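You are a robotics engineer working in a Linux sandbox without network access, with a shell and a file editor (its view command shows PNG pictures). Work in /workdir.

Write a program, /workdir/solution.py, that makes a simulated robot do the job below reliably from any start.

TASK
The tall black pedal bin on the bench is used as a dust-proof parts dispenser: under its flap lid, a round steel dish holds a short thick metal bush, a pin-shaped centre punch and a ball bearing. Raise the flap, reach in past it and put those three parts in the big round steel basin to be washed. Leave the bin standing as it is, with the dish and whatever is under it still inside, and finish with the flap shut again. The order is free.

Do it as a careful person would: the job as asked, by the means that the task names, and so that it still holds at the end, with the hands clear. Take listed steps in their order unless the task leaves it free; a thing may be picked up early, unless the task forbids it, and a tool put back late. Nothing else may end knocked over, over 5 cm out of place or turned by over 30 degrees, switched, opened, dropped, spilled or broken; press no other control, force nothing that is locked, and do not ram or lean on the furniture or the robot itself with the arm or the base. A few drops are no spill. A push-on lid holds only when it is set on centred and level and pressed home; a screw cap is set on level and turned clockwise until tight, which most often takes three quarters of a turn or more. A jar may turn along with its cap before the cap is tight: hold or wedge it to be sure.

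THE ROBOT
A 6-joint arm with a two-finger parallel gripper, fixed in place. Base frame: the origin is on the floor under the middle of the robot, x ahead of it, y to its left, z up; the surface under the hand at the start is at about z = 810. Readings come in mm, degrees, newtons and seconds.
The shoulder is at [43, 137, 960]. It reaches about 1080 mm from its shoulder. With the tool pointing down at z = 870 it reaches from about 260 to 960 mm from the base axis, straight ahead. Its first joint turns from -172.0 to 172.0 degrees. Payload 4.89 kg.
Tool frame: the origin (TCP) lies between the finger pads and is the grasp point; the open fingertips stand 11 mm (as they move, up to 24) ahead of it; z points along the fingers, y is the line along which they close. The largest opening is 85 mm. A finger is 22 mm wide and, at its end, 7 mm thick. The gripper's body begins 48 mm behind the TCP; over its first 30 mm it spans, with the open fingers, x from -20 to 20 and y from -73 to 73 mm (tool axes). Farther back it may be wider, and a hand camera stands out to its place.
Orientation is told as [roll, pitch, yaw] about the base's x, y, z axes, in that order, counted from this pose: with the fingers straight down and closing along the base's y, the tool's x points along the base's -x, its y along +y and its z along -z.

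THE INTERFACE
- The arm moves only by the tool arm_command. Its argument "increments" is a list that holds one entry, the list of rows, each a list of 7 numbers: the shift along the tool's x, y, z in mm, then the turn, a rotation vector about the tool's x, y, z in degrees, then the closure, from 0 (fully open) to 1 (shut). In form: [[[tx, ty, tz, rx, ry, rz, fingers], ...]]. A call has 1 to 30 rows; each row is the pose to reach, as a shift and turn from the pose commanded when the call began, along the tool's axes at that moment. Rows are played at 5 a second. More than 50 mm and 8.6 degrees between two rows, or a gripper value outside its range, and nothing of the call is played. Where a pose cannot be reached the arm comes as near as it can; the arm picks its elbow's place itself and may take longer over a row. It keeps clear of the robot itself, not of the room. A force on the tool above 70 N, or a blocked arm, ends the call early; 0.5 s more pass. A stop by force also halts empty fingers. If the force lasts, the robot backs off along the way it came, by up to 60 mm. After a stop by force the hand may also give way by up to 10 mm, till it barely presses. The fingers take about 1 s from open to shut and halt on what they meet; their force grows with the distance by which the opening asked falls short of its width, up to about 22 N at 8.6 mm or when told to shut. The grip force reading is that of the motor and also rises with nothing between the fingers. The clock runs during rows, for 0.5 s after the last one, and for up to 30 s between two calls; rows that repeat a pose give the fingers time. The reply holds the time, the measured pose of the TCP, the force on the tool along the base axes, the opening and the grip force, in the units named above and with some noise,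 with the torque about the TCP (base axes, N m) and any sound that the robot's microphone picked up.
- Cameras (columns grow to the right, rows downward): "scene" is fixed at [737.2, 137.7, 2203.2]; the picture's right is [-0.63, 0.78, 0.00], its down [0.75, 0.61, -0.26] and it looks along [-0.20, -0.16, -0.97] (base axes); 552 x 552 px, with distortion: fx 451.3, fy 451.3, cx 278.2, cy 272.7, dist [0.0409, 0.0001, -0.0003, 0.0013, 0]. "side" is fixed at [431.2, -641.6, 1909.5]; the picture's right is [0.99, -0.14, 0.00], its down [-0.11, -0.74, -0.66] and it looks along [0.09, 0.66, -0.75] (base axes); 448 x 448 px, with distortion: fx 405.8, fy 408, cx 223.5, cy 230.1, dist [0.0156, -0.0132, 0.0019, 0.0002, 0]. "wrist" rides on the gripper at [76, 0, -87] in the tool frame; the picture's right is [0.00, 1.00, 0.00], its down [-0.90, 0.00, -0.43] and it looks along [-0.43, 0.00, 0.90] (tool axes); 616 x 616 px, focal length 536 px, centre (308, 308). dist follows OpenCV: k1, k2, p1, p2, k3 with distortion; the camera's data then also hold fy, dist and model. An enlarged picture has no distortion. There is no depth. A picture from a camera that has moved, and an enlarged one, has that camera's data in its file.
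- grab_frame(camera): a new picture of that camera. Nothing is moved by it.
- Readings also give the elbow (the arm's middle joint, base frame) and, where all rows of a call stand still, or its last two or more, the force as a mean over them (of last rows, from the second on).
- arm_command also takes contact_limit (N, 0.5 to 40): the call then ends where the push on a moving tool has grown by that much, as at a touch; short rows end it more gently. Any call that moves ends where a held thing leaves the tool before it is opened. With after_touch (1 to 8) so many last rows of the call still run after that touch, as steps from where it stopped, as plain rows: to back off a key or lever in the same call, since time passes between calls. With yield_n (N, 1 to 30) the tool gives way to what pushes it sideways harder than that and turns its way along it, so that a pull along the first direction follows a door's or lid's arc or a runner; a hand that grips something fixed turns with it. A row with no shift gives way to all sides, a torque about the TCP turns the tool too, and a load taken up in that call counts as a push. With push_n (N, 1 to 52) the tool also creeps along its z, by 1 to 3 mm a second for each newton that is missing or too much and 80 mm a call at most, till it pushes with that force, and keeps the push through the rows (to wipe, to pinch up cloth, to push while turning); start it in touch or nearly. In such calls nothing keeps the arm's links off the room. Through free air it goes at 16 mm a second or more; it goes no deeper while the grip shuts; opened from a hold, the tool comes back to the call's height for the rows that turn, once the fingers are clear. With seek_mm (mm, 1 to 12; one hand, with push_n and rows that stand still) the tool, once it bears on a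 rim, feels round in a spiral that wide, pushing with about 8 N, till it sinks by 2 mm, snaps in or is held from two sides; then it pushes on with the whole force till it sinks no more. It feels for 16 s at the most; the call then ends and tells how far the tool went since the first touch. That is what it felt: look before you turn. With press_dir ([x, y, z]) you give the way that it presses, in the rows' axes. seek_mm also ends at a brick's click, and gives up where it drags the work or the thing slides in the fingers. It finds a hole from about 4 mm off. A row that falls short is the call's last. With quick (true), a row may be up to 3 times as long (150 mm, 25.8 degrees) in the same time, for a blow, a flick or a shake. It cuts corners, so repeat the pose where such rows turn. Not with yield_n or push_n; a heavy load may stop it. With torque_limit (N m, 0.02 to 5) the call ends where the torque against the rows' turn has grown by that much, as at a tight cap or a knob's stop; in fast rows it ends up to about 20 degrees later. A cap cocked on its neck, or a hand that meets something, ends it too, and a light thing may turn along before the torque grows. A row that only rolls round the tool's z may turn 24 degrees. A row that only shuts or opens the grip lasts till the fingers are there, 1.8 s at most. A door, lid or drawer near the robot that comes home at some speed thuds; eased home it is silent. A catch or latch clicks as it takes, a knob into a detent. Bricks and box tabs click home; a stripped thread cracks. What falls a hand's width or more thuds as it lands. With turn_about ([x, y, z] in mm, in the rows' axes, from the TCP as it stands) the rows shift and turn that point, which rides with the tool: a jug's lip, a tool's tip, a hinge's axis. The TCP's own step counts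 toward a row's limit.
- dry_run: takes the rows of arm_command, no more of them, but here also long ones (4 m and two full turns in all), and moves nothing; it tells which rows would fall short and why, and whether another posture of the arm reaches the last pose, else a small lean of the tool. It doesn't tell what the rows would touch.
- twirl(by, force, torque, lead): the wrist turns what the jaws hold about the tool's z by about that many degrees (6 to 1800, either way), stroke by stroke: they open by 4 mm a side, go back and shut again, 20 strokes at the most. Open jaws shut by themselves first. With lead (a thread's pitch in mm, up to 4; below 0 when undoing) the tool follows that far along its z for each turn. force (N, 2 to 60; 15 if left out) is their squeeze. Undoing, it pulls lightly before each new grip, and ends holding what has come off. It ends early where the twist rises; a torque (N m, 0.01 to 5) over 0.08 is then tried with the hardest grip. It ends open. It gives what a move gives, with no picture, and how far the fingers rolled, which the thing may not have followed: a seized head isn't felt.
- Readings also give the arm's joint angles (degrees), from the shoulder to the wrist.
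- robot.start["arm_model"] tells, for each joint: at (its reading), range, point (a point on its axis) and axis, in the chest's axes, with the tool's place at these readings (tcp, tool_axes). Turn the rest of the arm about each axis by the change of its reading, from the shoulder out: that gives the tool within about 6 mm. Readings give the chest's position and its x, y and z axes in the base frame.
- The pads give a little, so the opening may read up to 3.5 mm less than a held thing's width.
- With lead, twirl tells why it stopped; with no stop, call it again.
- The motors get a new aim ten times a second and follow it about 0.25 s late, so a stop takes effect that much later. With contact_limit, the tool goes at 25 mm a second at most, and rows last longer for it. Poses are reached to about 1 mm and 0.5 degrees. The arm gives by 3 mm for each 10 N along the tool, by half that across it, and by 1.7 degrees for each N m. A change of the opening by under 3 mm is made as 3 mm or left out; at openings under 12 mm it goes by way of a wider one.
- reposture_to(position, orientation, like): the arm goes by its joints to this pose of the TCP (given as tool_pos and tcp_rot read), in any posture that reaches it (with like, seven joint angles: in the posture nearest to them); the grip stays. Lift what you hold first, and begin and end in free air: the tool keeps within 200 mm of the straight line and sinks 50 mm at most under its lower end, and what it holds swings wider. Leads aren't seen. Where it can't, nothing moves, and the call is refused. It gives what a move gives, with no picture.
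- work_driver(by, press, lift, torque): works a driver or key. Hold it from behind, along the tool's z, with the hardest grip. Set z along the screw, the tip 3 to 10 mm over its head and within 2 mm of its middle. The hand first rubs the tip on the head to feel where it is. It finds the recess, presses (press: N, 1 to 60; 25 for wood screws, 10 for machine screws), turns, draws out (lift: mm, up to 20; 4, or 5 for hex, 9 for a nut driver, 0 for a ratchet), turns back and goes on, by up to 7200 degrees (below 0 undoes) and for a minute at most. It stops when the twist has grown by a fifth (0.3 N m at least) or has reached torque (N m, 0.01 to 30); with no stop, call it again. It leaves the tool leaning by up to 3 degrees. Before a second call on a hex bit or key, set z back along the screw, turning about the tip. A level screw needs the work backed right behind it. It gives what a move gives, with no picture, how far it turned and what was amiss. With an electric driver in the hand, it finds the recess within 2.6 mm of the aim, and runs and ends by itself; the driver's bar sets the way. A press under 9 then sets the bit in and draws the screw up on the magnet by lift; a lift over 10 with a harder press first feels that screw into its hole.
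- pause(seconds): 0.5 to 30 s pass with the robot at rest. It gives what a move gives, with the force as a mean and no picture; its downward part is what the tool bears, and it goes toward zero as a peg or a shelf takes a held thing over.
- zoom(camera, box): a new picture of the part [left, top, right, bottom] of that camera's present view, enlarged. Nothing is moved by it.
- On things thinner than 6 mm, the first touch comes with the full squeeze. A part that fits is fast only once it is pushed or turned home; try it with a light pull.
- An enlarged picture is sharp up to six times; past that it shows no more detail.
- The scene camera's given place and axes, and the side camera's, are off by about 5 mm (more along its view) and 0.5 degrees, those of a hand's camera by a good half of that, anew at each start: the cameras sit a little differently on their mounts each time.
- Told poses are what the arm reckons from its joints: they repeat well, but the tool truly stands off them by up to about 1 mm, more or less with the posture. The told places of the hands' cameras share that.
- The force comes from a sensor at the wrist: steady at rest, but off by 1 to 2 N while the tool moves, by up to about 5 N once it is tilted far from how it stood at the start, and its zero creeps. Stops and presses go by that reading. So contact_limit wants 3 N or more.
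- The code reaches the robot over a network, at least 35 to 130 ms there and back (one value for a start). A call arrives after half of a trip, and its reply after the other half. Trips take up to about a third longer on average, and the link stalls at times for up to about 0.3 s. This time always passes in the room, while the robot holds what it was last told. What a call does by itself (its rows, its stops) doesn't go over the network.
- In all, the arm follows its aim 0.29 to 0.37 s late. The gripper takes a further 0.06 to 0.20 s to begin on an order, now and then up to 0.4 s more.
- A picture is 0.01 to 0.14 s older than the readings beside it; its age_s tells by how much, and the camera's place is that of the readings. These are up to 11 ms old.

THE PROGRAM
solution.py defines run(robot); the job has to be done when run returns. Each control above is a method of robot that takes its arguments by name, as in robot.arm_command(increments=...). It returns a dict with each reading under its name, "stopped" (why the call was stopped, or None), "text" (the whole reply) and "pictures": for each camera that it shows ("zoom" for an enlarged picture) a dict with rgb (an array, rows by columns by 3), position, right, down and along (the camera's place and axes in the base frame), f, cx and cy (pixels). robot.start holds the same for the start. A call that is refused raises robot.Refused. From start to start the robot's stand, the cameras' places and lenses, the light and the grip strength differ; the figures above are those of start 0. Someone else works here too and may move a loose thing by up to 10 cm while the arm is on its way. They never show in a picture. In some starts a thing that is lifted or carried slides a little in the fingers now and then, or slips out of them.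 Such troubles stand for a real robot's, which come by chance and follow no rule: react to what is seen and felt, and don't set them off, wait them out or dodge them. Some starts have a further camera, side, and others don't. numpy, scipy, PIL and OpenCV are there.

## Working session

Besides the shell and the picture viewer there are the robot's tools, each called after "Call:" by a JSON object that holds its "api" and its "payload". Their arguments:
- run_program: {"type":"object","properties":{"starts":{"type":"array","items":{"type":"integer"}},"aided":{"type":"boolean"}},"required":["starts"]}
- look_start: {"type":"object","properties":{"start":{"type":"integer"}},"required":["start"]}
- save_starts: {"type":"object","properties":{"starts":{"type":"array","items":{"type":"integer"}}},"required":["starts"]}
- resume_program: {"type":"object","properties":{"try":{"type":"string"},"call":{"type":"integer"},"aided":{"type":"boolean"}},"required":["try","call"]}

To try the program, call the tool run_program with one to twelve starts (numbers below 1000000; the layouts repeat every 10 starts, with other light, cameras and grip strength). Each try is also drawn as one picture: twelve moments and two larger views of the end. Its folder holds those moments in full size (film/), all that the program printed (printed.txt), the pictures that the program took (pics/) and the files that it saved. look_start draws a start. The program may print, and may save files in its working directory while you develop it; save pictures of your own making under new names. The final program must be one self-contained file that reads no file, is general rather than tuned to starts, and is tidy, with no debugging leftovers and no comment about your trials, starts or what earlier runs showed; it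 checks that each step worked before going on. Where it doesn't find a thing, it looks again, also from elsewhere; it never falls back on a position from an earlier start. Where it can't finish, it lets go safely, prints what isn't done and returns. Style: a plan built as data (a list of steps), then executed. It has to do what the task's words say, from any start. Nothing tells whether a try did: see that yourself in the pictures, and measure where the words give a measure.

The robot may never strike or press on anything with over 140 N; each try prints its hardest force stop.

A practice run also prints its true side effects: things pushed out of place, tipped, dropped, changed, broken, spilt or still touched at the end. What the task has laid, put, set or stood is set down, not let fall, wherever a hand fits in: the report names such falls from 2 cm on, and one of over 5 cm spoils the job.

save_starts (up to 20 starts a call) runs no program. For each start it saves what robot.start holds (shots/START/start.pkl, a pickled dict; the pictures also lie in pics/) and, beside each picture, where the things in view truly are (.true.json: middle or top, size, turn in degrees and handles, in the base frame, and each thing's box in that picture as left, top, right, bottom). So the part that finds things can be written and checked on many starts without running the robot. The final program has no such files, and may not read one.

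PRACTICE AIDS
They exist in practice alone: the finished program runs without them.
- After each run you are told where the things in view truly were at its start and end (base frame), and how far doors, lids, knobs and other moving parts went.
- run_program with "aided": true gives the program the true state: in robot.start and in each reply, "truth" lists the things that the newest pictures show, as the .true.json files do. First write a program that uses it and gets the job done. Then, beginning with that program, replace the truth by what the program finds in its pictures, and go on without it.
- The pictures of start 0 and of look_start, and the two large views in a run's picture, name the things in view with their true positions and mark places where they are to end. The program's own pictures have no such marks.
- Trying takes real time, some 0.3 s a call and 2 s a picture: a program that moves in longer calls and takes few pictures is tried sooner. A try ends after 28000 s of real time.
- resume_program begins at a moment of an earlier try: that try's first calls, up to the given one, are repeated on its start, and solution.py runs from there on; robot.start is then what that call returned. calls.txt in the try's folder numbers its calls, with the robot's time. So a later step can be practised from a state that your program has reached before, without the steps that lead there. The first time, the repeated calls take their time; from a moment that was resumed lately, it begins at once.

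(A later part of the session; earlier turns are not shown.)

View /workdir/v.png

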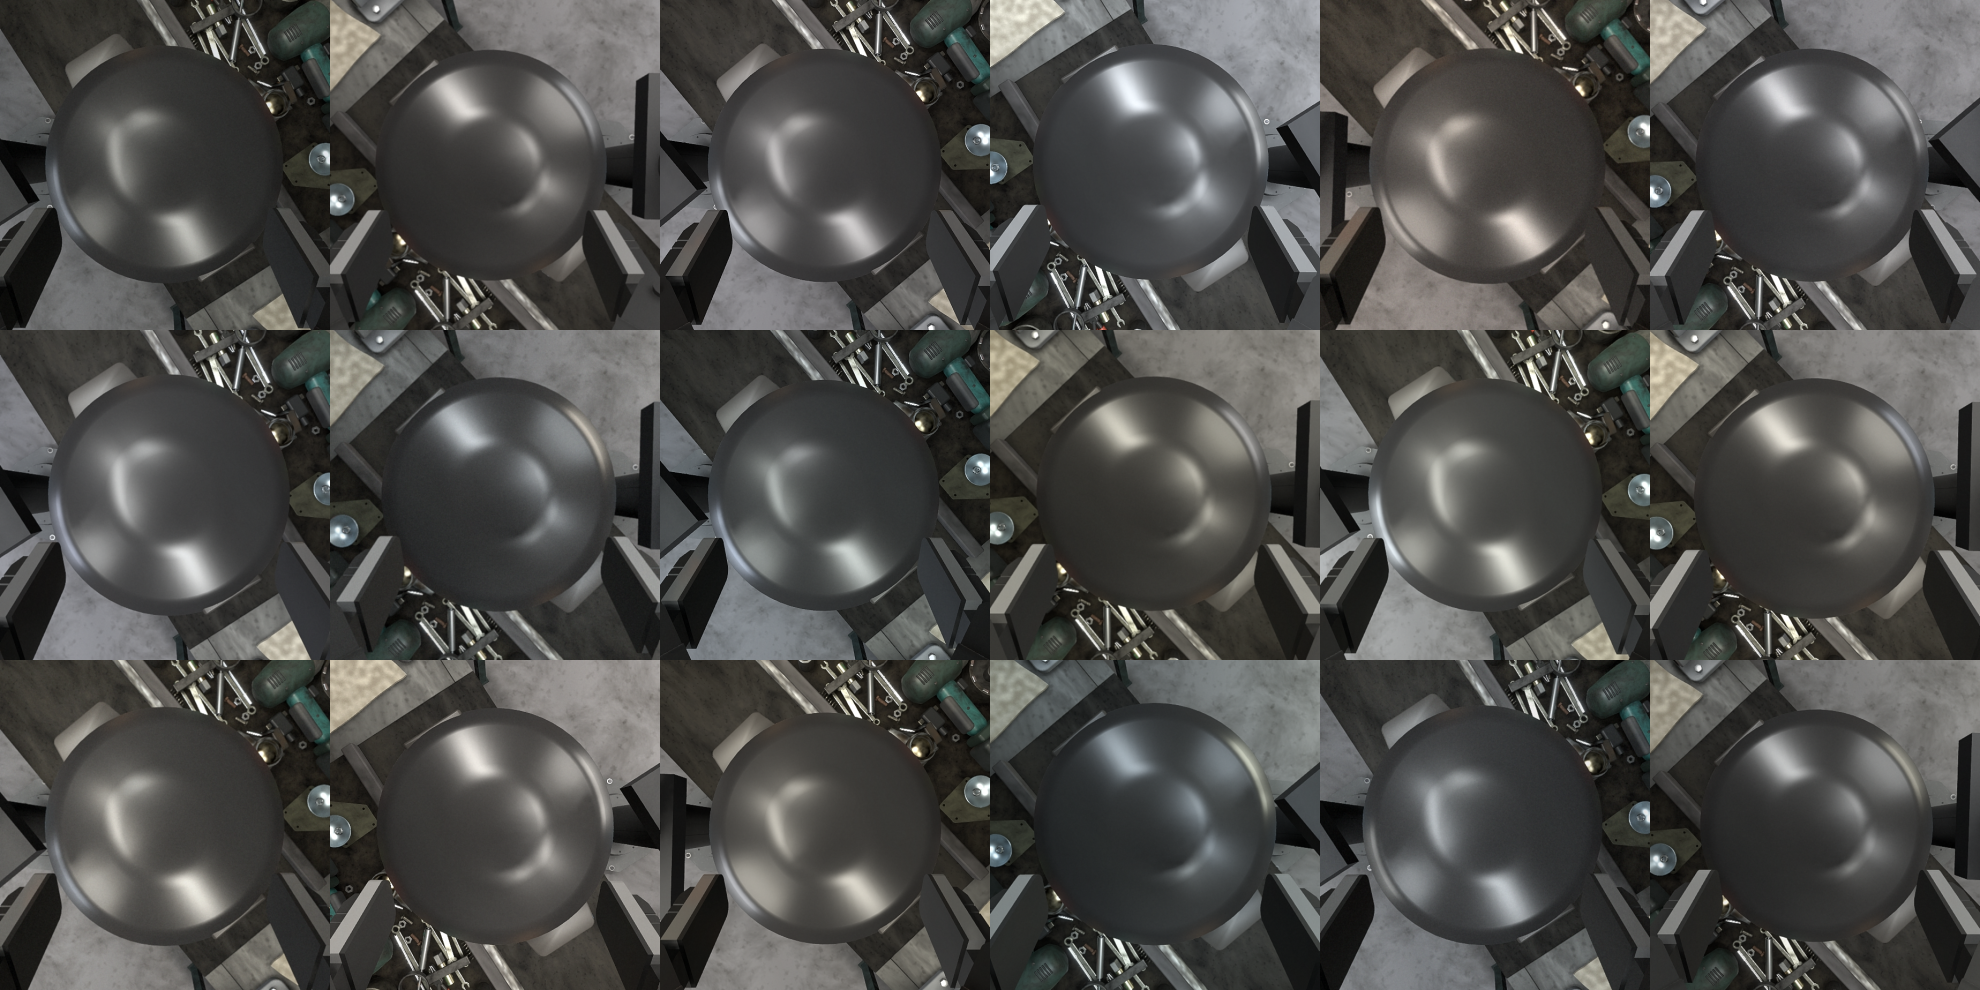

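View /workdir/v2.png

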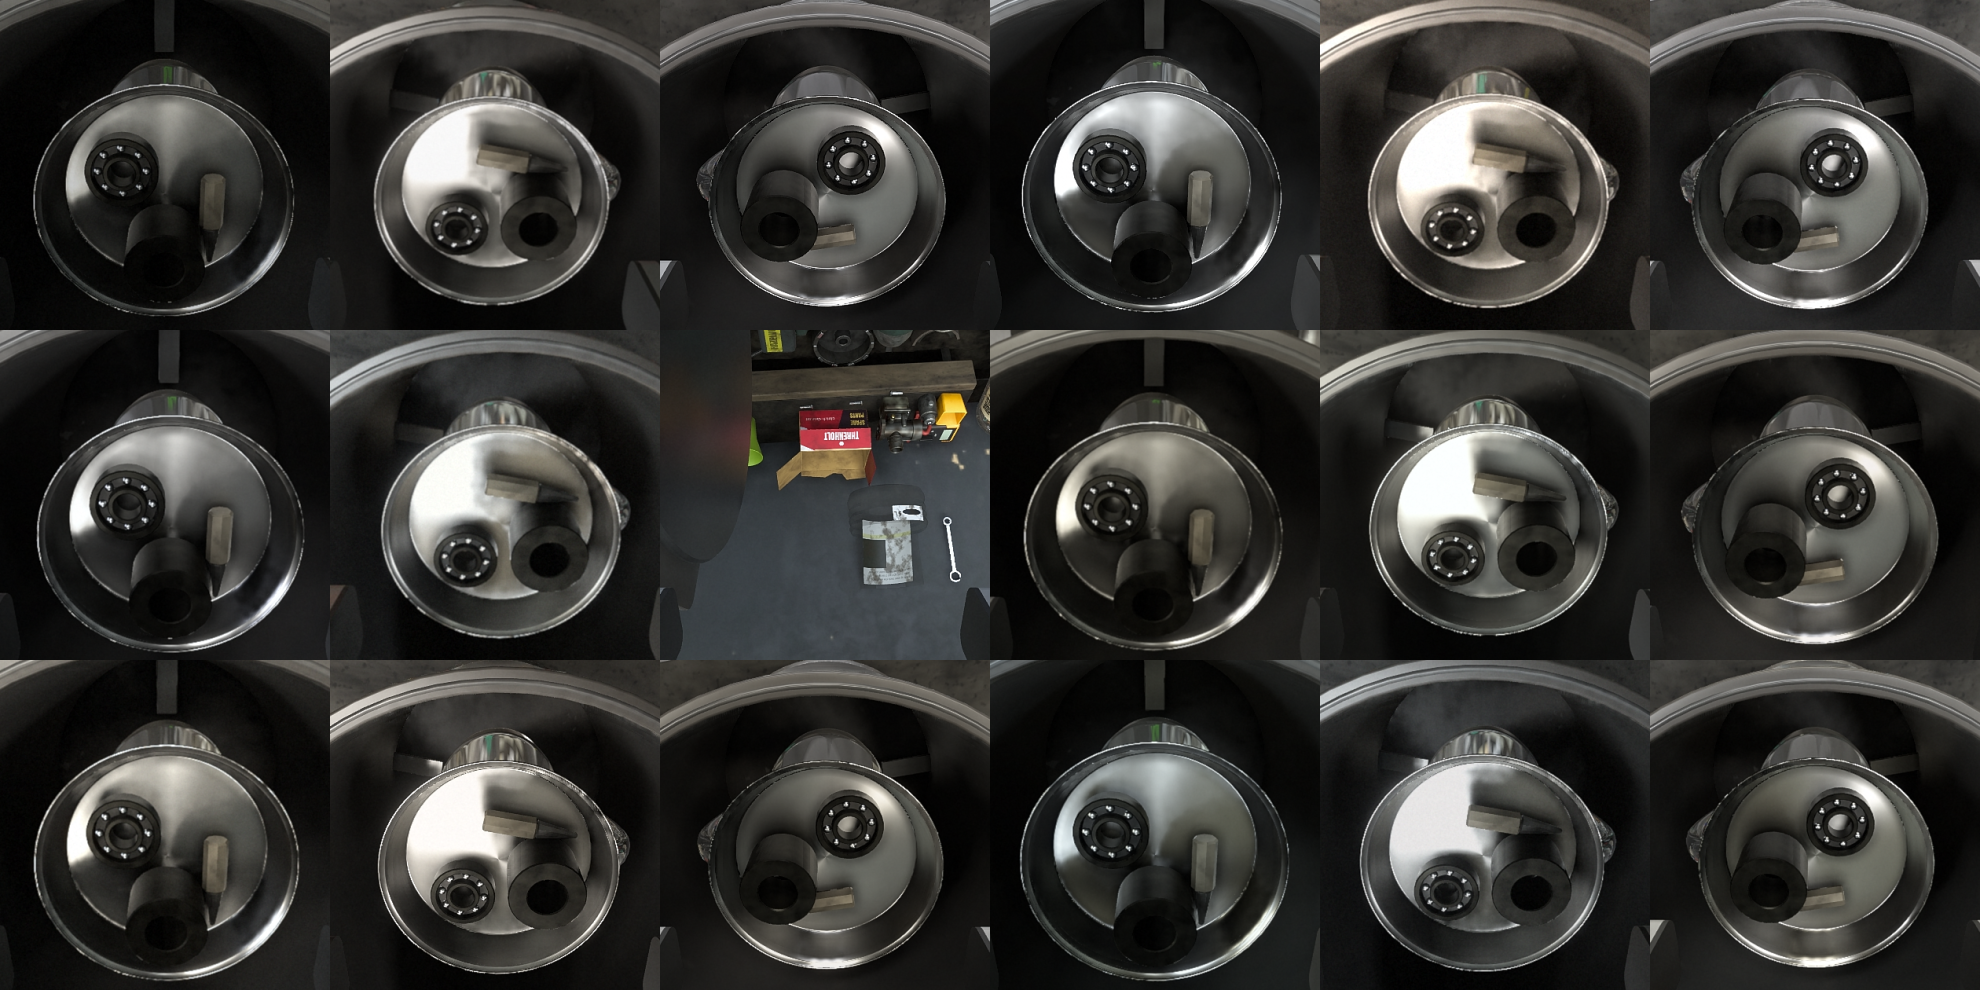

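```bash
cd /workdir && ls -la && ls runs && cat src/a_core.py
```

```text
total 10588
drwxr-xr-x  7 agent agent    4096 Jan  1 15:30 .
drwxr-xr-x 22 root  root     4096 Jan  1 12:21 ..
-rw-r--r--  1 agent agent    2297 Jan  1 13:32 base.py
-rw-r--r--  1 agent agent    2358 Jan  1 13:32 ex1.py
-rw-r--r--  1 agent agent    2000 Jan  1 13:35 ex2.py
-rw-r--r--  1 agent agent    1036 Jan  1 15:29 ex3.py
-rw-r--r--  1 agent agent    1483 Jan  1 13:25 kin.py
drwxr-xr-x  2 agent agent    4096 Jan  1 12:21 pics
drwxr-xr-x 30 agent agent    4096 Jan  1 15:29 runs
drwxr-xr-x 22 agent agent    4096 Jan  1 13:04 shots
-rw-r--r--  1 agent agent   15130 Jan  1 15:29 solution.py
drwxr-xr-x  2 agent agent    4096 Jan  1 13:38 src
drwxr-xr-x  3 agent agent    4096 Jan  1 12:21 start0
-rw-r--r--  1 agent agent     650 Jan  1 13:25 t1.py
-rw-r--r--  1 agent agent     942 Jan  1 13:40 t2.py
-rw-r--r--  1 agent agent    1032 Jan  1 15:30 t3.py
-rw-r--r--  1 agent agent    2686 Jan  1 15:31 tools.py
-rw-r--r--  1 agent agent 2604161 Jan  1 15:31 v.png
-rw-r--r--  1 agent agent 2516646 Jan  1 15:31 v2.png
-rw-r--r--  1 agent agent 3569993 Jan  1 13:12 v_scene.png
-rw-r--r--  1 agent agent 2063910 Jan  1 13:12 v_wrist.png
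002_start0
003_start0
004_start0
005_start0
005_start1
005_start2
006_start0
006_start1
006_start2
007_start0
007_start1
007_start2
007_start3
007_start4
007_start5
008_start10
008_start11
008_start12
008_start13
008_start14
008_start15
008_start16
008_start17
008_start6
008_start7
008_start8
008_start9
009_start0
"""Move a bush, a centre punch and a ball bearing from the dish in a pedal bin to a steel basin.

Lengths are in mm, angles in degrees, places in the robot's base frame.
"""
import math
from dataclasses import dataclass

import cv2
import numpy as np
from scipy import ndimage
from scipy.optimize import least_squares
from scipy.spatial.transform import Rotation

UP = np.array([0.0, 0.0, 1.0])
FLAT = np.array([1.0, 1.0, 0.0])

# The hand.
MAX_OPENING = 85.0
TIP_REACH = ([0, 14, 28, 42, 56, 70, 85], [23.8, 24.2, 23.6, 22.0, 19.7, 16.0, 10.8])
CAMERA_PLACE = np.array([76.0, 0.0, -87.0])
CAMERA_LEAN = 25.5

# The bin. Heights count from the middle of the shut flap's edge, where the hinge and the tab lie.
BENCH_Z = 810.0
FLAP_HEIGHT = 351.0
FLAP_RADIUS = 125.0
FLAP_EDGE_TOP = 4.0
FLAP_DOME = 32.0
FLAP_OPEN = 92.0
HINGE_BACK, HINGE_DOWN = 126.0, 2.0
TAB_OUT, TAB_HALF_WIDTH, TAB_THICKNESS = 145.0, 35.0, 6.0
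BIN_INNER_RADIUS, BIN_RIM_DOWN = 117.0, 6.0

# The dish, with heights counted from its floor, and the basin, counted from its floor too.
DISH_DOWN = 113.0
DISH_RADIUS, DISH_FLOOR_RADIUS, DISH_HEIGHT = 75.0, 63.0, 27.0
BASIN_RADIUS, BASIN_FLOOR_RADIUS, BASIN_HEIGHT = 215.0, 125.0, 98.0


class Trouble(Exception):
    """A step could not be done."""


# ---------------------------------------------------------------- geometry

def unit(v):
    v = np.asarray(v, float)
    return v / np.linalg.norm(v)


def heading(degrees):
    a = math.radians(degrees)
    return np.array([math.cos(a), math.sin(a), 0.0])


def bearing_of(v):
    return math.degrees(math.atan2(v[1], v[0]))


def turn(axis, degrees):
    return cv2.Rodrigues(unit(axis) * math.radians(degrees))[0]


def axes_from(z, x):
    """Axes as columns, with that z and an x as near as can be to the one given."""
    z = unit(z)
    x = unit(np.asarray(x, float) - np.dot(x, z) * z)
    return np.column_stack([x, np.cross(z, x), z])


def angle_between(a, b):
    return math.degrees(np.linalg.norm(cv2.Rodrigues(a.T @ b)[0]))


def tip_reach(opening):
    """How far the fingertips stand ahead of the TCP."""
    return float(np.interp(opening, *TIP_REACH))


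def straight(start, end, step=40.0, swing=7.0):
    """Poses along the straight way from one pose (place, axes) to another."""
    (p0, r0), (p1, r1) = start, end
    spin = Rotation.from_matrix(r0.T @ r1).as_rotvec()
    n = max(1, math.ceil(np.linalg.norm(p1 - p0) / step), math.ceil(math.degrees(np.linalg.norm(spin)) / swing))
    return [(p0 + (p1 - p0) * k / n, r0 @ cv2.Rodrigues(spin * k / n)[0]) for k in range(1, n + 1)]


def cylinder_distance(points, centre, axis, radius, low, high):
    """Signed distance of points from a solid cylinder that spans low to high along its axis."""
    d = points - centre
    along = d @ axis
    out = np.linalg.norm(d - along[:, None] * axis, axis=1) - radius
    over = np.maximum(low - along, along - high)
    return np.hypot(np.maximum(out, 0), np.maximum(over, 0)) + np.minimum(np.maximum(out, over), 0)


@dataclass
class Bin:
    centre: np.ndarray
    front: np.ndarray
    flap: float = 0.0

    @property
    def axis(self):
        return np.cross(self.front, UP)

    @property
    def hinge(self):
        return self.centre - HINGE_BACK * self.front - HINGE_DOWN * UP

    def swung(self, pose, angle):
        """Where a pose that is fixed to the shut flap gets to with the flap at that angle."""
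        r = turn(self.axis, angle)
        return self.hinge + r @ (pose[0] - self.hinge), r @ pose[1]

    def distance(self, points, hollow=False):
        centre, axes = self.swung((self.centre, np.eye(3)), self.flap)
        flap = cylinder_distance(points, centre, axes[:, 2], FLAP_RADIUS, -5.0, FLAP_DOME)
        tab = centre + axes @ self.front * (TAB_OUT - TAB_HALF_WIDTH)
        flap = np.minimum(flap, cylinder_distance(points, tab, axes[:, 2], TAB_HALF_WIDTH + 8, -4.0, 4.0))
        body = cylinder_distance(points, self.centre, UP, FLAP_RADIUS, -FLAP_HEIGHT, -BIN_RIM_DOWN)
        if hollow:
            d = points - self.centre
            out = np.hypot(d[:, 0], d[:, 1])
            wall = np.maximum(BIN_INNER_RADIUS - out, out - FLAP_RADIUS)
            body = np.where(d[:, 2] > -BIN_RIM_DOWN, np.hypot(np.maximum(wall, 0), d[:, 2] + BIN_RIM_DOWN), wall)
        return np.minimum(flap, body)


@dataclass
class Basin:
    floor: np.ndarray
    normal: np.ndarray

    @property
    def axes(self):
        return axes_from(self.normal, self.floor * FLAT)

    @property
    def rim(self):
        return self.floor + BASIN_HEIGHT * self.normal


# ---------------------------------------------------------------- the arm

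class Kinematics:
    """The arm's joints, as robot.start tells them: a turret, three parallel joints and two more at the wrist."""

    def __init__(self, start):
        model = start["arm_model"]
        self.used = [i for i, a in enumerate(model["axis"]) if np.linalg.norm(a) > 0.5]
        chest, origin = np.array(start["chest axes"], float).T, np.array(start["chest position"], float)
        self.home = np.array(model["at"], float)[self.used]
        self.low, self.high = np.array(model["range"], float)[self.used].T
        self.points = p = np.array(model["point"], float)[self.used] @ chest.T + origin
        self.axes = a = np.array([unit(chest @ np.array(model["axis"][i])) for i in self.used])
        self.tcp = chest @ np.array(model["tcp"], float) + origin
        self.tool = Rotation.from_matrix(chest @ np.array(model["tool_axes"], float).T).as_matrix()
        self.hand = float((self.tcp - p[4]) @ self.tool[:, 2])
        wrist = self.tcp - self.hand * self.tool[:, 2]
        self.sideways = float((wrist - p[0]) @ a[1])
        self.knuckle = float((p[3] - wrist) @ a[4])
        self.upper, self.fore = (float(np.linalg.norm(np.cross(p[i + 1] - p[i], a[1]))) for i in (1, 2))
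        self.zero = self.home - self.angles((self.tcp, self.tool))

    def chain(self, joints):
        """For each row of joint angles: the TCP's place and axes, a point on each joint's axis, and those axes."""
        angles = np.radians(np.atleast_2d(joints) - self.home)
        r, t, points, axes = np.tile(np.eye(3), (len(angles), 1, 1)), np.zeros((len(angles), 3)), [], []
        for point, axis, angle in zip(self.points, self.axes, angles.T):
            points.append(r @ point + t)
            axes.append(r @ axis)
            k = np.cross(np.eye(3), axis)
            r = r @ (np.eye(3) + np.sin(angle)[:, None, None] * k + (1 - np.cos(angle))[:, None, None] * (k @ k))
            t = points[-1] - r @ point
        return r @ self.tcp + t, r @ self.tool, points, axes

    def poses(self, joints):
        return list(zip(*self.chain(joints)[:2]))

    def angles(self, pose):
        """The six angles of the elbow-up posture, each up to a constant, or None."""
        x, y, z = pose[1].T
        wrist = pose[0] - self.hand * z - self.points[0]
        out = math.hypot(wrist[0], wrist[1])
        if out < abs(self.sideways) + 1:
            return None
        turret = bearing_of(wrist) - math.degrees(math.asin(self.sideways / out))
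        ahead, left = heading(turret), heading(turret + 90)
        if abs(z @ left) > 0.999:
            return None
        pin = unit(np.cross(left, z))
        end = wrist + self.knuckle * pin
        bend = ((end @ ahead) ** 2 + end[2] ** 2 - self.upper ** 2 - self.fore ** 2) / (2 * self.upper * self.fore)
        if abs(bend) > 1:
            return None
        elbow = math.acos(bend)
        shoulder = math.atan2(end @ ahead, end[2]) - math.atan2(self.fore * math.sin(elbow), self.upper + self.fore * bend)
        rest = [shoulder, elbow, shoulder + elbow - math.atan2(pin @ ahead, pin[2]), math.acos(z @ left),
                -math.atan2(pin @ y, pin @ x)]
        return np.array([turret, *np.degrees(rest)])

    def spare(self, joints):
        """How many degrees are left to the nearest joint limit, stretched elbow or singular wrist."""
        elbow, wrist = joints[..., 2], joints[..., 4]
        return np.min([(joints - self.low).min(-1), (self.high - joints).min(-1), (elbow - 10) / 2,
                       wrist - 15, 160 - wrist], axis=0)

    def solve(self, pose):
        """Joint angles for a pose, or None where the arm cannot take it."""
        angles = self.angles(pose)
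        if angles is None:
            return None
        middle = (self.low + self.high) / 2
        joints = (angles + self.zero - middle + 180) % 360 - 180 + middle
        return joints if self.spare(joints) > 2 else None

    def follow(self, poses):
        """Joint angles along a path of poses, or None where the arm cannot follow it."""
        track = []
        for pose in poses:
            joints = self.solve(pose)
            if joints is None or (track and np.abs(joints - track[-1]).max() > 60):
                return None
            track.append(joints)
        return track

    def balls(self, joints, opening):
        """Centres (for each row of joint angles) and radii of balls that cover the hand and the links."""
        p, r, points, axes = self.chain(joints)
        hand, radii = hand_balls(opening)
        centres, radii = [p[:, None] + hand @ r.transpose(0, 2, 1)], [radii]
        wrist = p - self.hand * r[:, :, 2]
        elbow = points[2] + ((points[1] - points[2]) * axes[1]).sum(1, keepdims=True) * axes[1]
        for a, b, radius, count in [(wrist - 15 * r[:, :, 2], p - 165 * r[:, :, 2], 48, 3),
                                    (points[4] + 15 * axes[4], wrist, 52, 3), (points[3] + 15 * axes[3], points[4], 52, 4),
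                                    (points[2], points[3], 52, 8), (elbow, points[2], 70, 2)]:
            centres.append(a[:, None] + (b - a)[:, None] * np.linspace(0, 1, count)[:, None])
            radii.append(np.full(count, radius))
        return np.concatenate(centres, axis=1), np.concatenate(radii)


def hand_balls(opening):
    """Centres (tool frame) and radii of balls that cover the hand and its camera."""
    side, tip = opening / 2, tip_reach(opening)
    balls = [(0, 0, -55, 28), (0, 0, -100, 42), (0, 0, -135, 42), (86, 0, -95, 20), (-40, 0, -90, 22)]
    for s in (-1, 1):
        balls += [(0, s * (side + 4), tip - 10, 12), (0, s * (side + 8), tip - 28, 14),
                  (0, s * (side + 16), tip - 46, 18), (0, s * (side / 2 + 36), -46, 18), (0, s * 56, -68, 18)]
    balls = np.array(balls, float)
    return balls[:, :3], balls[:, 3]


def plan_way(kin, start, goal, clearance):
    """Joint angles, a row's step apart, from start to goal, bent away from what clearance(joints) tells of.

    Returns None where no way keeps a safe distance.
    """
    def curve(bends, count):
        t = np.linspace(0, 1, count)[:, None]
        return start + (goal - start) * t + np.sin(np.pi * t * [1, 2, 3]) @ bends.reshape(3, 6)

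    ends = clearance(np.array([start, goal]))
    wanted = np.minimum(45.0, np.minimum(ends[0] + np.linspace(0, 300, 30), ends[1] + np.linspace(300, 0, 30)))

    def cost(bends):
        track = curve(bends, 30)
        return np.r_[np.maximum(wanted - clearance(track), 0), 5 * np.maximum(2.5 - kin.spare(track), 0), 0.25 * bends]

    rng = np.random.default_rng(0)
    for attempt in range(8):
        bends = np.r_[rng.normal(0, 12, 6) * (attempt > 0), np.zeros(12)]
        if np.abs(cost(bends)).max() > 3:
            bends = least_squares(cost, bends, x_scale=10.0, max_nfev=25, ftol=1e-2).x
        track = curve(bends, 240)
        if clearance(track).min() > min(18.0, ends.min() - 2) and kin.spare(track[8:-8]).min() > 0:
            p, r, _, _ = kin.chain(track)
            swing = np.degrees(np.linalg.norm(Rotation.from_matrix(r[1:] @ r[:-1].transpose(0, 2, 1)).as_rotvec(), axis=1))
            rows = np.r_[0, np.cumsum(np.maximum(np.linalg.norm(np.diff(p, axis=0), axis=1) / 38, swing / 7) + 1e-9)]
            marks = np.linspace(0, rows[-1], math.ceil(rows[-1]) + 1)[1:]
            return np.column_stack([np.interp(marks, rows, column) for column in track.T])
    return None


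class Arm:
    """The robot's controls, in poses of the base frame."""

    def __init__(self, robot):
        self.robot = robot
        self.kin = Kinematics(robot.start)
        self.closure = 0.0
        self.read(robot.start)

    def read(self, reply):
        self.reply = reply
        self.place = np.array(reply["tool_pos"], float)
        self.axes = Rotation.from_euler("xyz", reply["tcp_rot"], degrees=True).as_matrix() @ np.diag([-1.0, 1.0, -1.0])
        self.joints = np.array(reply["joint angles"], float)[self.kin.used]
        self.opening = float(reply["width"])
        self.force = np.array(reply.get("mean force", reply["ft_force"]), float)
        self.halted = reply["stopped"] or ("out of reach" if "out of reach" in reply["text"] else None)

    @property
    def pose(self):
        return self.place, self.axes

    def play(self, poses, **options):
        """Go through the poses, five a second. Returns whether the arm got through them all."""
        for first in range(0, len(poses), 30):
            rows = [[*(self.axes.T @ (p - self.place)), *Rotation.from_matrix(self.axes.T @ r).as_rotvec(degrees=True),
                     self.closure] for p, r in poses[first:first + 30]]
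            self.read(self.robot.arm_command(increments=[np.round(rows, 3).tolist()], **options))
            if self.halted:
                return False
        return True

    def line(self, place, axes=None, step=40.0, **options):
        return self.play(straight(self.pose, (place, self.axes if axes is None else axes), step), **options)

    def settle(self, pose):
        """Take up what is left between the measured pose and the one wanted."""
        for _ in range(2):
            if np.linalg.norm(pose[0] - self.place) > 0.8 or angle_between(pose[1], self.axes) > 0.4:
                self.line(*pose)

    def fingers(self, opening):
        self.closure = float(np.clip(1 - opening / MAX_OPENING, 0, 1))
        self.play([self.pose] * 2)

    def wait(self, seconds=0.5):
        self.read(self.robot.pause(seconds=seconds))
```

```bash
cd /workdir && cat src/aided.py && cat tools.py
```

```text
import pickle, builtins
_f = open('trace.txt', 'w')
def print(*a):
    builtins.print(*a, file=_f, flush=True)
    if str(a[0]).split()[0] in ('SLIP', 'LOST', 'HALT'): builtins.print(str(a)[:200])
def tr(r): return {t['name']: t for t in r['truth']}

class Job:
    def __init__(self, robot):
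        self.robot = robot; self.arm = Arm(robot); self.kin = self.arm.kin
        self.T = {}; self.note(robot.start); self.log = []
    def note(self, r): self.T.update(tr(r))
    def show(self, tag):
        a = self.arm; r = a.reply
        print(tag, r['time_s'], r['tool_pos'], 'F', r['ft_force'], 'w', r['width'], r['grip_force'], a.joints.round(0).tolist(), a.halted, [l for l in r['text'].split('\n') if 'sound' in l or 'heard' in l])
    def snap(self, tag, cam='wrist'):
        r = self.robot.grab_frame(camera=cam); self.note(r)
        self.log.append(dict(tag=tag, pic=r['pictures'][cam], reply={k: v for k, v in self.arm.reply.items() if k not in ('pictures',)}, truth=dict(self.T)))
    def room(self, joints):
        c, r = self.kin.balls(joints, self.arm.opening)
        d = self.bin.distance(c.reshape(-1, 3)).reshape(c.shape[:2])
        return (np.minimum(d, c[..., 2] - 985) - r).min(1)
    def travel(self, pose):
        import time
        a = self.arm
        goal = self.kin.solve(pose)
        if goal is None: raise Trouble(f'reach {pose}')
        t0 = time.time()
        qs = plan_way(self.kin, a.joints, goal, self.room)
        if qs is None: raise Trouble('no way')
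        print('   travel clearance', self.room(np.array([a.joints, goal])).round(), self.room(qs).min().round(), len(qs), round(time.time() - t0, 2))
        ok = a.play(self.kin.poses(qs)[:-1] + [pose])
        if not ok: self.show('HALT')
        else: a.settle(pose)
        return ok
    def look(self, target, dist, side, lean):
        """camera at dist from target, on the side given; tool leaning by lean away from vertical"""
        R = turn(np.cross(side, UP), lean) @ axes_from(-UP, side)
        view = R @ np.array([-math.sin(math.radians(CAMERA_LEAN)), 0, math.cos(math.radians(CAMERA_LEAN))])
        return target - view * dist - R @ CAMERA_PLACE, R
    def run(self):
        a = self.arm; T = self.T
        lid = T['pedal bin lid']
        c = np.array(lid['centre']); u = unit((np.array(lid['handles'][0]) - c) * FLAT)
        self.bin = B = Bin(np.array([*(np.array(lid['pivot']) + 126 * u)[:2], 1161.]), u)
        bs = T['steel basin']; n = unit(UP - heading(bs['yaw'] + 90) * math.tan(math.radians(10)))
        basin = Basin(np.array(bs['centre']) - 51 * n, n)
        a.line(a.place + 110 * UP)
        self.snap('survey', 'scene')
        inward = -unit(basin.floor * FLAT)
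        self.travel(next(p for p in (self.look(basin.rim + inward * -30, 440, inward, l) for l in (0, -6, -12, -18)) if self.kin.solve(p) is not None and self.kin.spare(self.kin.solve(p)) > 6)); self.show('basin1'); self.snap('basin1'); self.snap('survey2', 'scene')
        self.travel(self.look(basin.floor, 340, inward, 0)); self.show('basin2'); self.snap('basin2')
        out = unit(B.centre * FLAT); left = np.cross(UP, out)
        for k, s in enumerate((left, -left)):
            self.travel(self.look(B.centre, 310, s, CAMERA_LEAN)); self.show('lid'); self.snap(f'lid{k}')
        a.fingers(30)
        def tab(angle):
            skew = 25 + 21 * min(1, angle / 92)
            Rs = turn(UP, skew) @ axes_from(-u, -B.axis)
            p = B.centre + u * (133 + skew / 22) - B.axis * 17 - Rs[:, 2] * 24
            return B.swung((p, Rs), angle)
        p, Rs = tab(0)
        self.travel((p - Rs[:, 2] * 35, Rs)); self.show('pre'); self.snap('pre')
        a.line(p, contact_limit=6); self.show('in')
        a.line(p - 22 * UP, step=2, contact_limit=3); self.show('touch')
        print('TABZ', a.place[2] + a.opening / 2 - 3)
        a.line(p); a.fingers(14); self.show('cage')
        a.play([tab(t) for t in np.linspace(0, 93.5, 29)[1:]]); self.show('open')
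        a.fingers(34); a.line(a.place - a.axes[:, 2] * 33); B.flap = 92
        a.line(a.place + u * 70 - 10 * UP)
        a.fingers(85)
        floor = B.centre - DISH_DOWN * UP
        for k, ang in enumerate((0, -80, 80)):
            pose = self.look(floor, 270 if k == 0 else 290, turn(UP, ang) @ u, 0)
            if self.kin.solve(pose) is None: print('no view', ang); continue
            self.travel(pose); self.show('dish'); self.snap(f'dish{k}')
        E = basin.axes
        spots = {'swing arm bush': (90, 0), 'ball bearing': (65, -62), 'centre punch': (62, 58)}
        for name, wid, low in (('swing arm bush', 46, 19), ('ball bearing', 42, 3), ('centre punch', 14, 2.5)):
          for attempt in range(3):
            self.travel(self.look(floor, 270, u, 0)); self.snap('before ' + name)
            t = T[name]; q = np.array(t['centre']); print(t)
            if np.linalg.norm((q - floor)[:2]) > 70: print('LOST'); break
            q[2] = t['foot_top_z'][0]
            if name == 'centre punch':
                d = heading(t['yaw']); q -= d * 9; xs = [d, -d]
            else:
                d = unit((floor - q) * FLAT); xs = [d, turn(UP, 20) @ d, turn(UP, -20) @ d, -d]
            for x in xs:
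                G = (q + UP * (low + tip_reach(wid)), axes_from(-UP, x))
                if self.kin.solve(G) is not None: break
            hb, hr = hand_balls(wid + 14); print('  wall clearance', (B.distance(hb @ G[1].T + G[0], True) - hr).min())
            a.fingers(wid + 14)
            H = (G[0] * FLAT + UP * 1215, G[1])
            self.travel(H); self.snap('hover ' + name)
            a.line(G[0] + 55 * UP, G[1]); a.settle((G[0] + 55 * UP, G[1])); self.snap('close ' + name); print(T[name]['centre'])
            a.line(*G, step=5, contact_limit=5); self.show('down')
            a.fingers(0); self.show('grip')
            ok = a.line(a.place + 40 * UP, step=10) and a.line(*H); self.show('lifted')
            self.snap('held ' + name); print(T[name])
            sp = basin.floor + E[:, 0] * spots[name][0] + E[:, 1] * spots[name][1]
            R = axes_from(-n, inward)
            P = sp + n * (low + tip_reach(wid))
            ok = ok and self.travel((P + 170 * n, R)); self.show('carried')
            if not ok or a.opening < wid - 6:
                print('SLIP', a.reply['text'])
                a.wait(2); print(a.reply['text']); self.snap('slip'); self.snap('slip', 'scene'); print(T[name])
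                a.fingers(85); a.line(a.place * FLAT + UP * max(1230, a.place[2])); self.snap('slip2'); print(T[name])
                continue
            self.snap('over ' + name); print(T[name])
            a.line(P + 25 * n, R); self.show('near')
            a.line(P - 12 * n, R, step=2, contact_limit=3); self.show('touch'); print('   gap', (a.place - P) @ n)
            a.fingers(wid + 10); a.line(P + 40 * n, step=10); a.line(P + 170 * n); a.fingers(85)
            self.snap('placed ' + name); print(T[name])
            break
        self.travel(self.look(basin.floor, 340, inward, 0)); self.snap('basin3')
        self.travel(self.look(floor, 270, u, 0)); self.snap('empty')
        a.fingers(34)
        top = tab(92)
        self.travel((top[0] - top[1][:, 2] * 33, top[1])); self.show('pre'); self.snap('pretop')
        a.line(*top, contact_limit=6); self.show('in')
        a.fingers(14)
        a.play([tab(t) for t in np.linspace(92, 4, 29)[1:]]); self.show('nearly')
        a.line(p - 10 * UP, Rs, step=2, contact_limit=4); self.show('shut')
        a.fingers(30); a.line(p - Rs[:, 2] * 35); B.flap = 0; a.fingers(85)
        self.travel(self.look(B.centre, 310, -left, CAMERA_LEAN)); self.snap('lidend')

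def run(robot):
    j = Job(robot)
    try: j.run()
    finally:
        for e in j.log: e['pic'] = dict(e['pic']); e['pic']['rgb'] = cv2.imencode('.png', e['pic']['rgb'])[1]
        pickle.dump(j.log, open('log.pkl', 'wb'))
import pickle, json, numpy as np, cv2
from PIL import Image
def load(s):
    return pickle.load(open(f'/workdir/shots/{s}/start.pkl','rb'))
def truth(s):
    out={}
    for c in ('scene','wrist','side'):
        try:
            for t in json.load(open(f'/workdir/shots/{s}/pics/000_{c}.true.json'))['things']: out[t['name']]=t
        except FileNotFoundError: pass
    return out
def sheet(ims,cols,path,size=None):
    ims=[np.asarray(i) for i in ims]
    if size: ims=[cv2.resize(i,(size,size),interpolation=cv2.INTER_AREA if i.shape[0]>size else cv2.INTER_CUBIC) for i in ims]
    h=max(i.shape[0] for i in ims); w=max(i.shape[1] for i in ims)
    rows=(len(ims)+cols-1)//cols
    o=np.zeros((rows*h,cols*w,3),np.uint8)
    for k,i in enumerate(ims):
        if i.ndim==2: i=np.dstack([i]*3)
        o[k//cols*h:k//cols*h+i.shape[0],k%cols*w:k%cols*w+i.shape[1]]=i
    Image.fromarray(o).save(path)
def pic(path):
    c=json.load(open(path.replace('.png','.json')))
    for k in ('position','right','down','along'): c[k]=np.array(c[k],float)
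    c['rgb']=np.asarray(Image.open(path).convert('RGB'))
    return c
def ray(c,u,v):
    return c['right']*(u-c['cx'])/c['f']+c['down']*(v-c['cy'])/c['f']+c['along']
def onz(c,u,v,z):
    d=ray(c,u,v); return c['position']+d*(z-c['position'][2])/d[2]
def proj(c,P):
    q=np.asarray(P,float)-c['position']; z=q@c['along']
    return np.stack([c['cx']+c['f']*(q@c['right'])/z,c['cy']+c['f']*(q@c['down'])/z],-1)
def tri(*obs):
    A=np.zeros((3,3));b=np.zeros(3)
    for c,u,v in obs:
        d=ray(c,u,v);d/=np.linalg.norm(d);M=np.eye(3)-np.outer(d,d);A+=M;b+=M@c['position']
    return np.linalg.solve(A,b)
def gam(im,g=0.55):
    return (255*(im/255.)**g).astype(np.uint8)
def rect(c,o,ex,ey,half,res):
    g=np.arange(-half,half+1e-6,res)
    X,Y=np.meshgrid(g,g)
    P=np.asarray(o,float)+X[...,None]*np.asarray(ex)+Y[...,None]*np.asarray(ey)
    uv=proj(c,P).astype(np.float32)
    return cv2.remap(c['rgb'],uv[...,0],uv[...,1],cv2.INTER_CUBIC)
def rings(im,res,rs):
    im=im.copy();h=im.shape[0]//2
    for r in rs:
        for a in np.radians(np.arange(0,360,10)):
            cv2.circle(im,(int(round(h+r/res*np.cos(a))),int(round(h+r/res*np.sin(a)))),1,(255,0,0),-1)
    return im
def getlog(d):
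    L=pickle.load(open(f'{d}/log.pkl','rb'))
    for e in L:
        if e['pic']['rgb'].ndim<3: e['pic']['rgb']=cv2.imdecode(e['pic']['rgb'],1)
    return L
import glob,os,re
def logs(pat='runs/00[78]_start*'):
    ds=sorted(glob.glob(pat),key=lambda d:int(d.split('start')[1]))
    for d in ds:
        if os.path.exists(d+'/log.pkl'): yield int(d.split('start')[1]),getlog(d)
def tagged(L,t): return [e for e in L if e['tag']==t]
```

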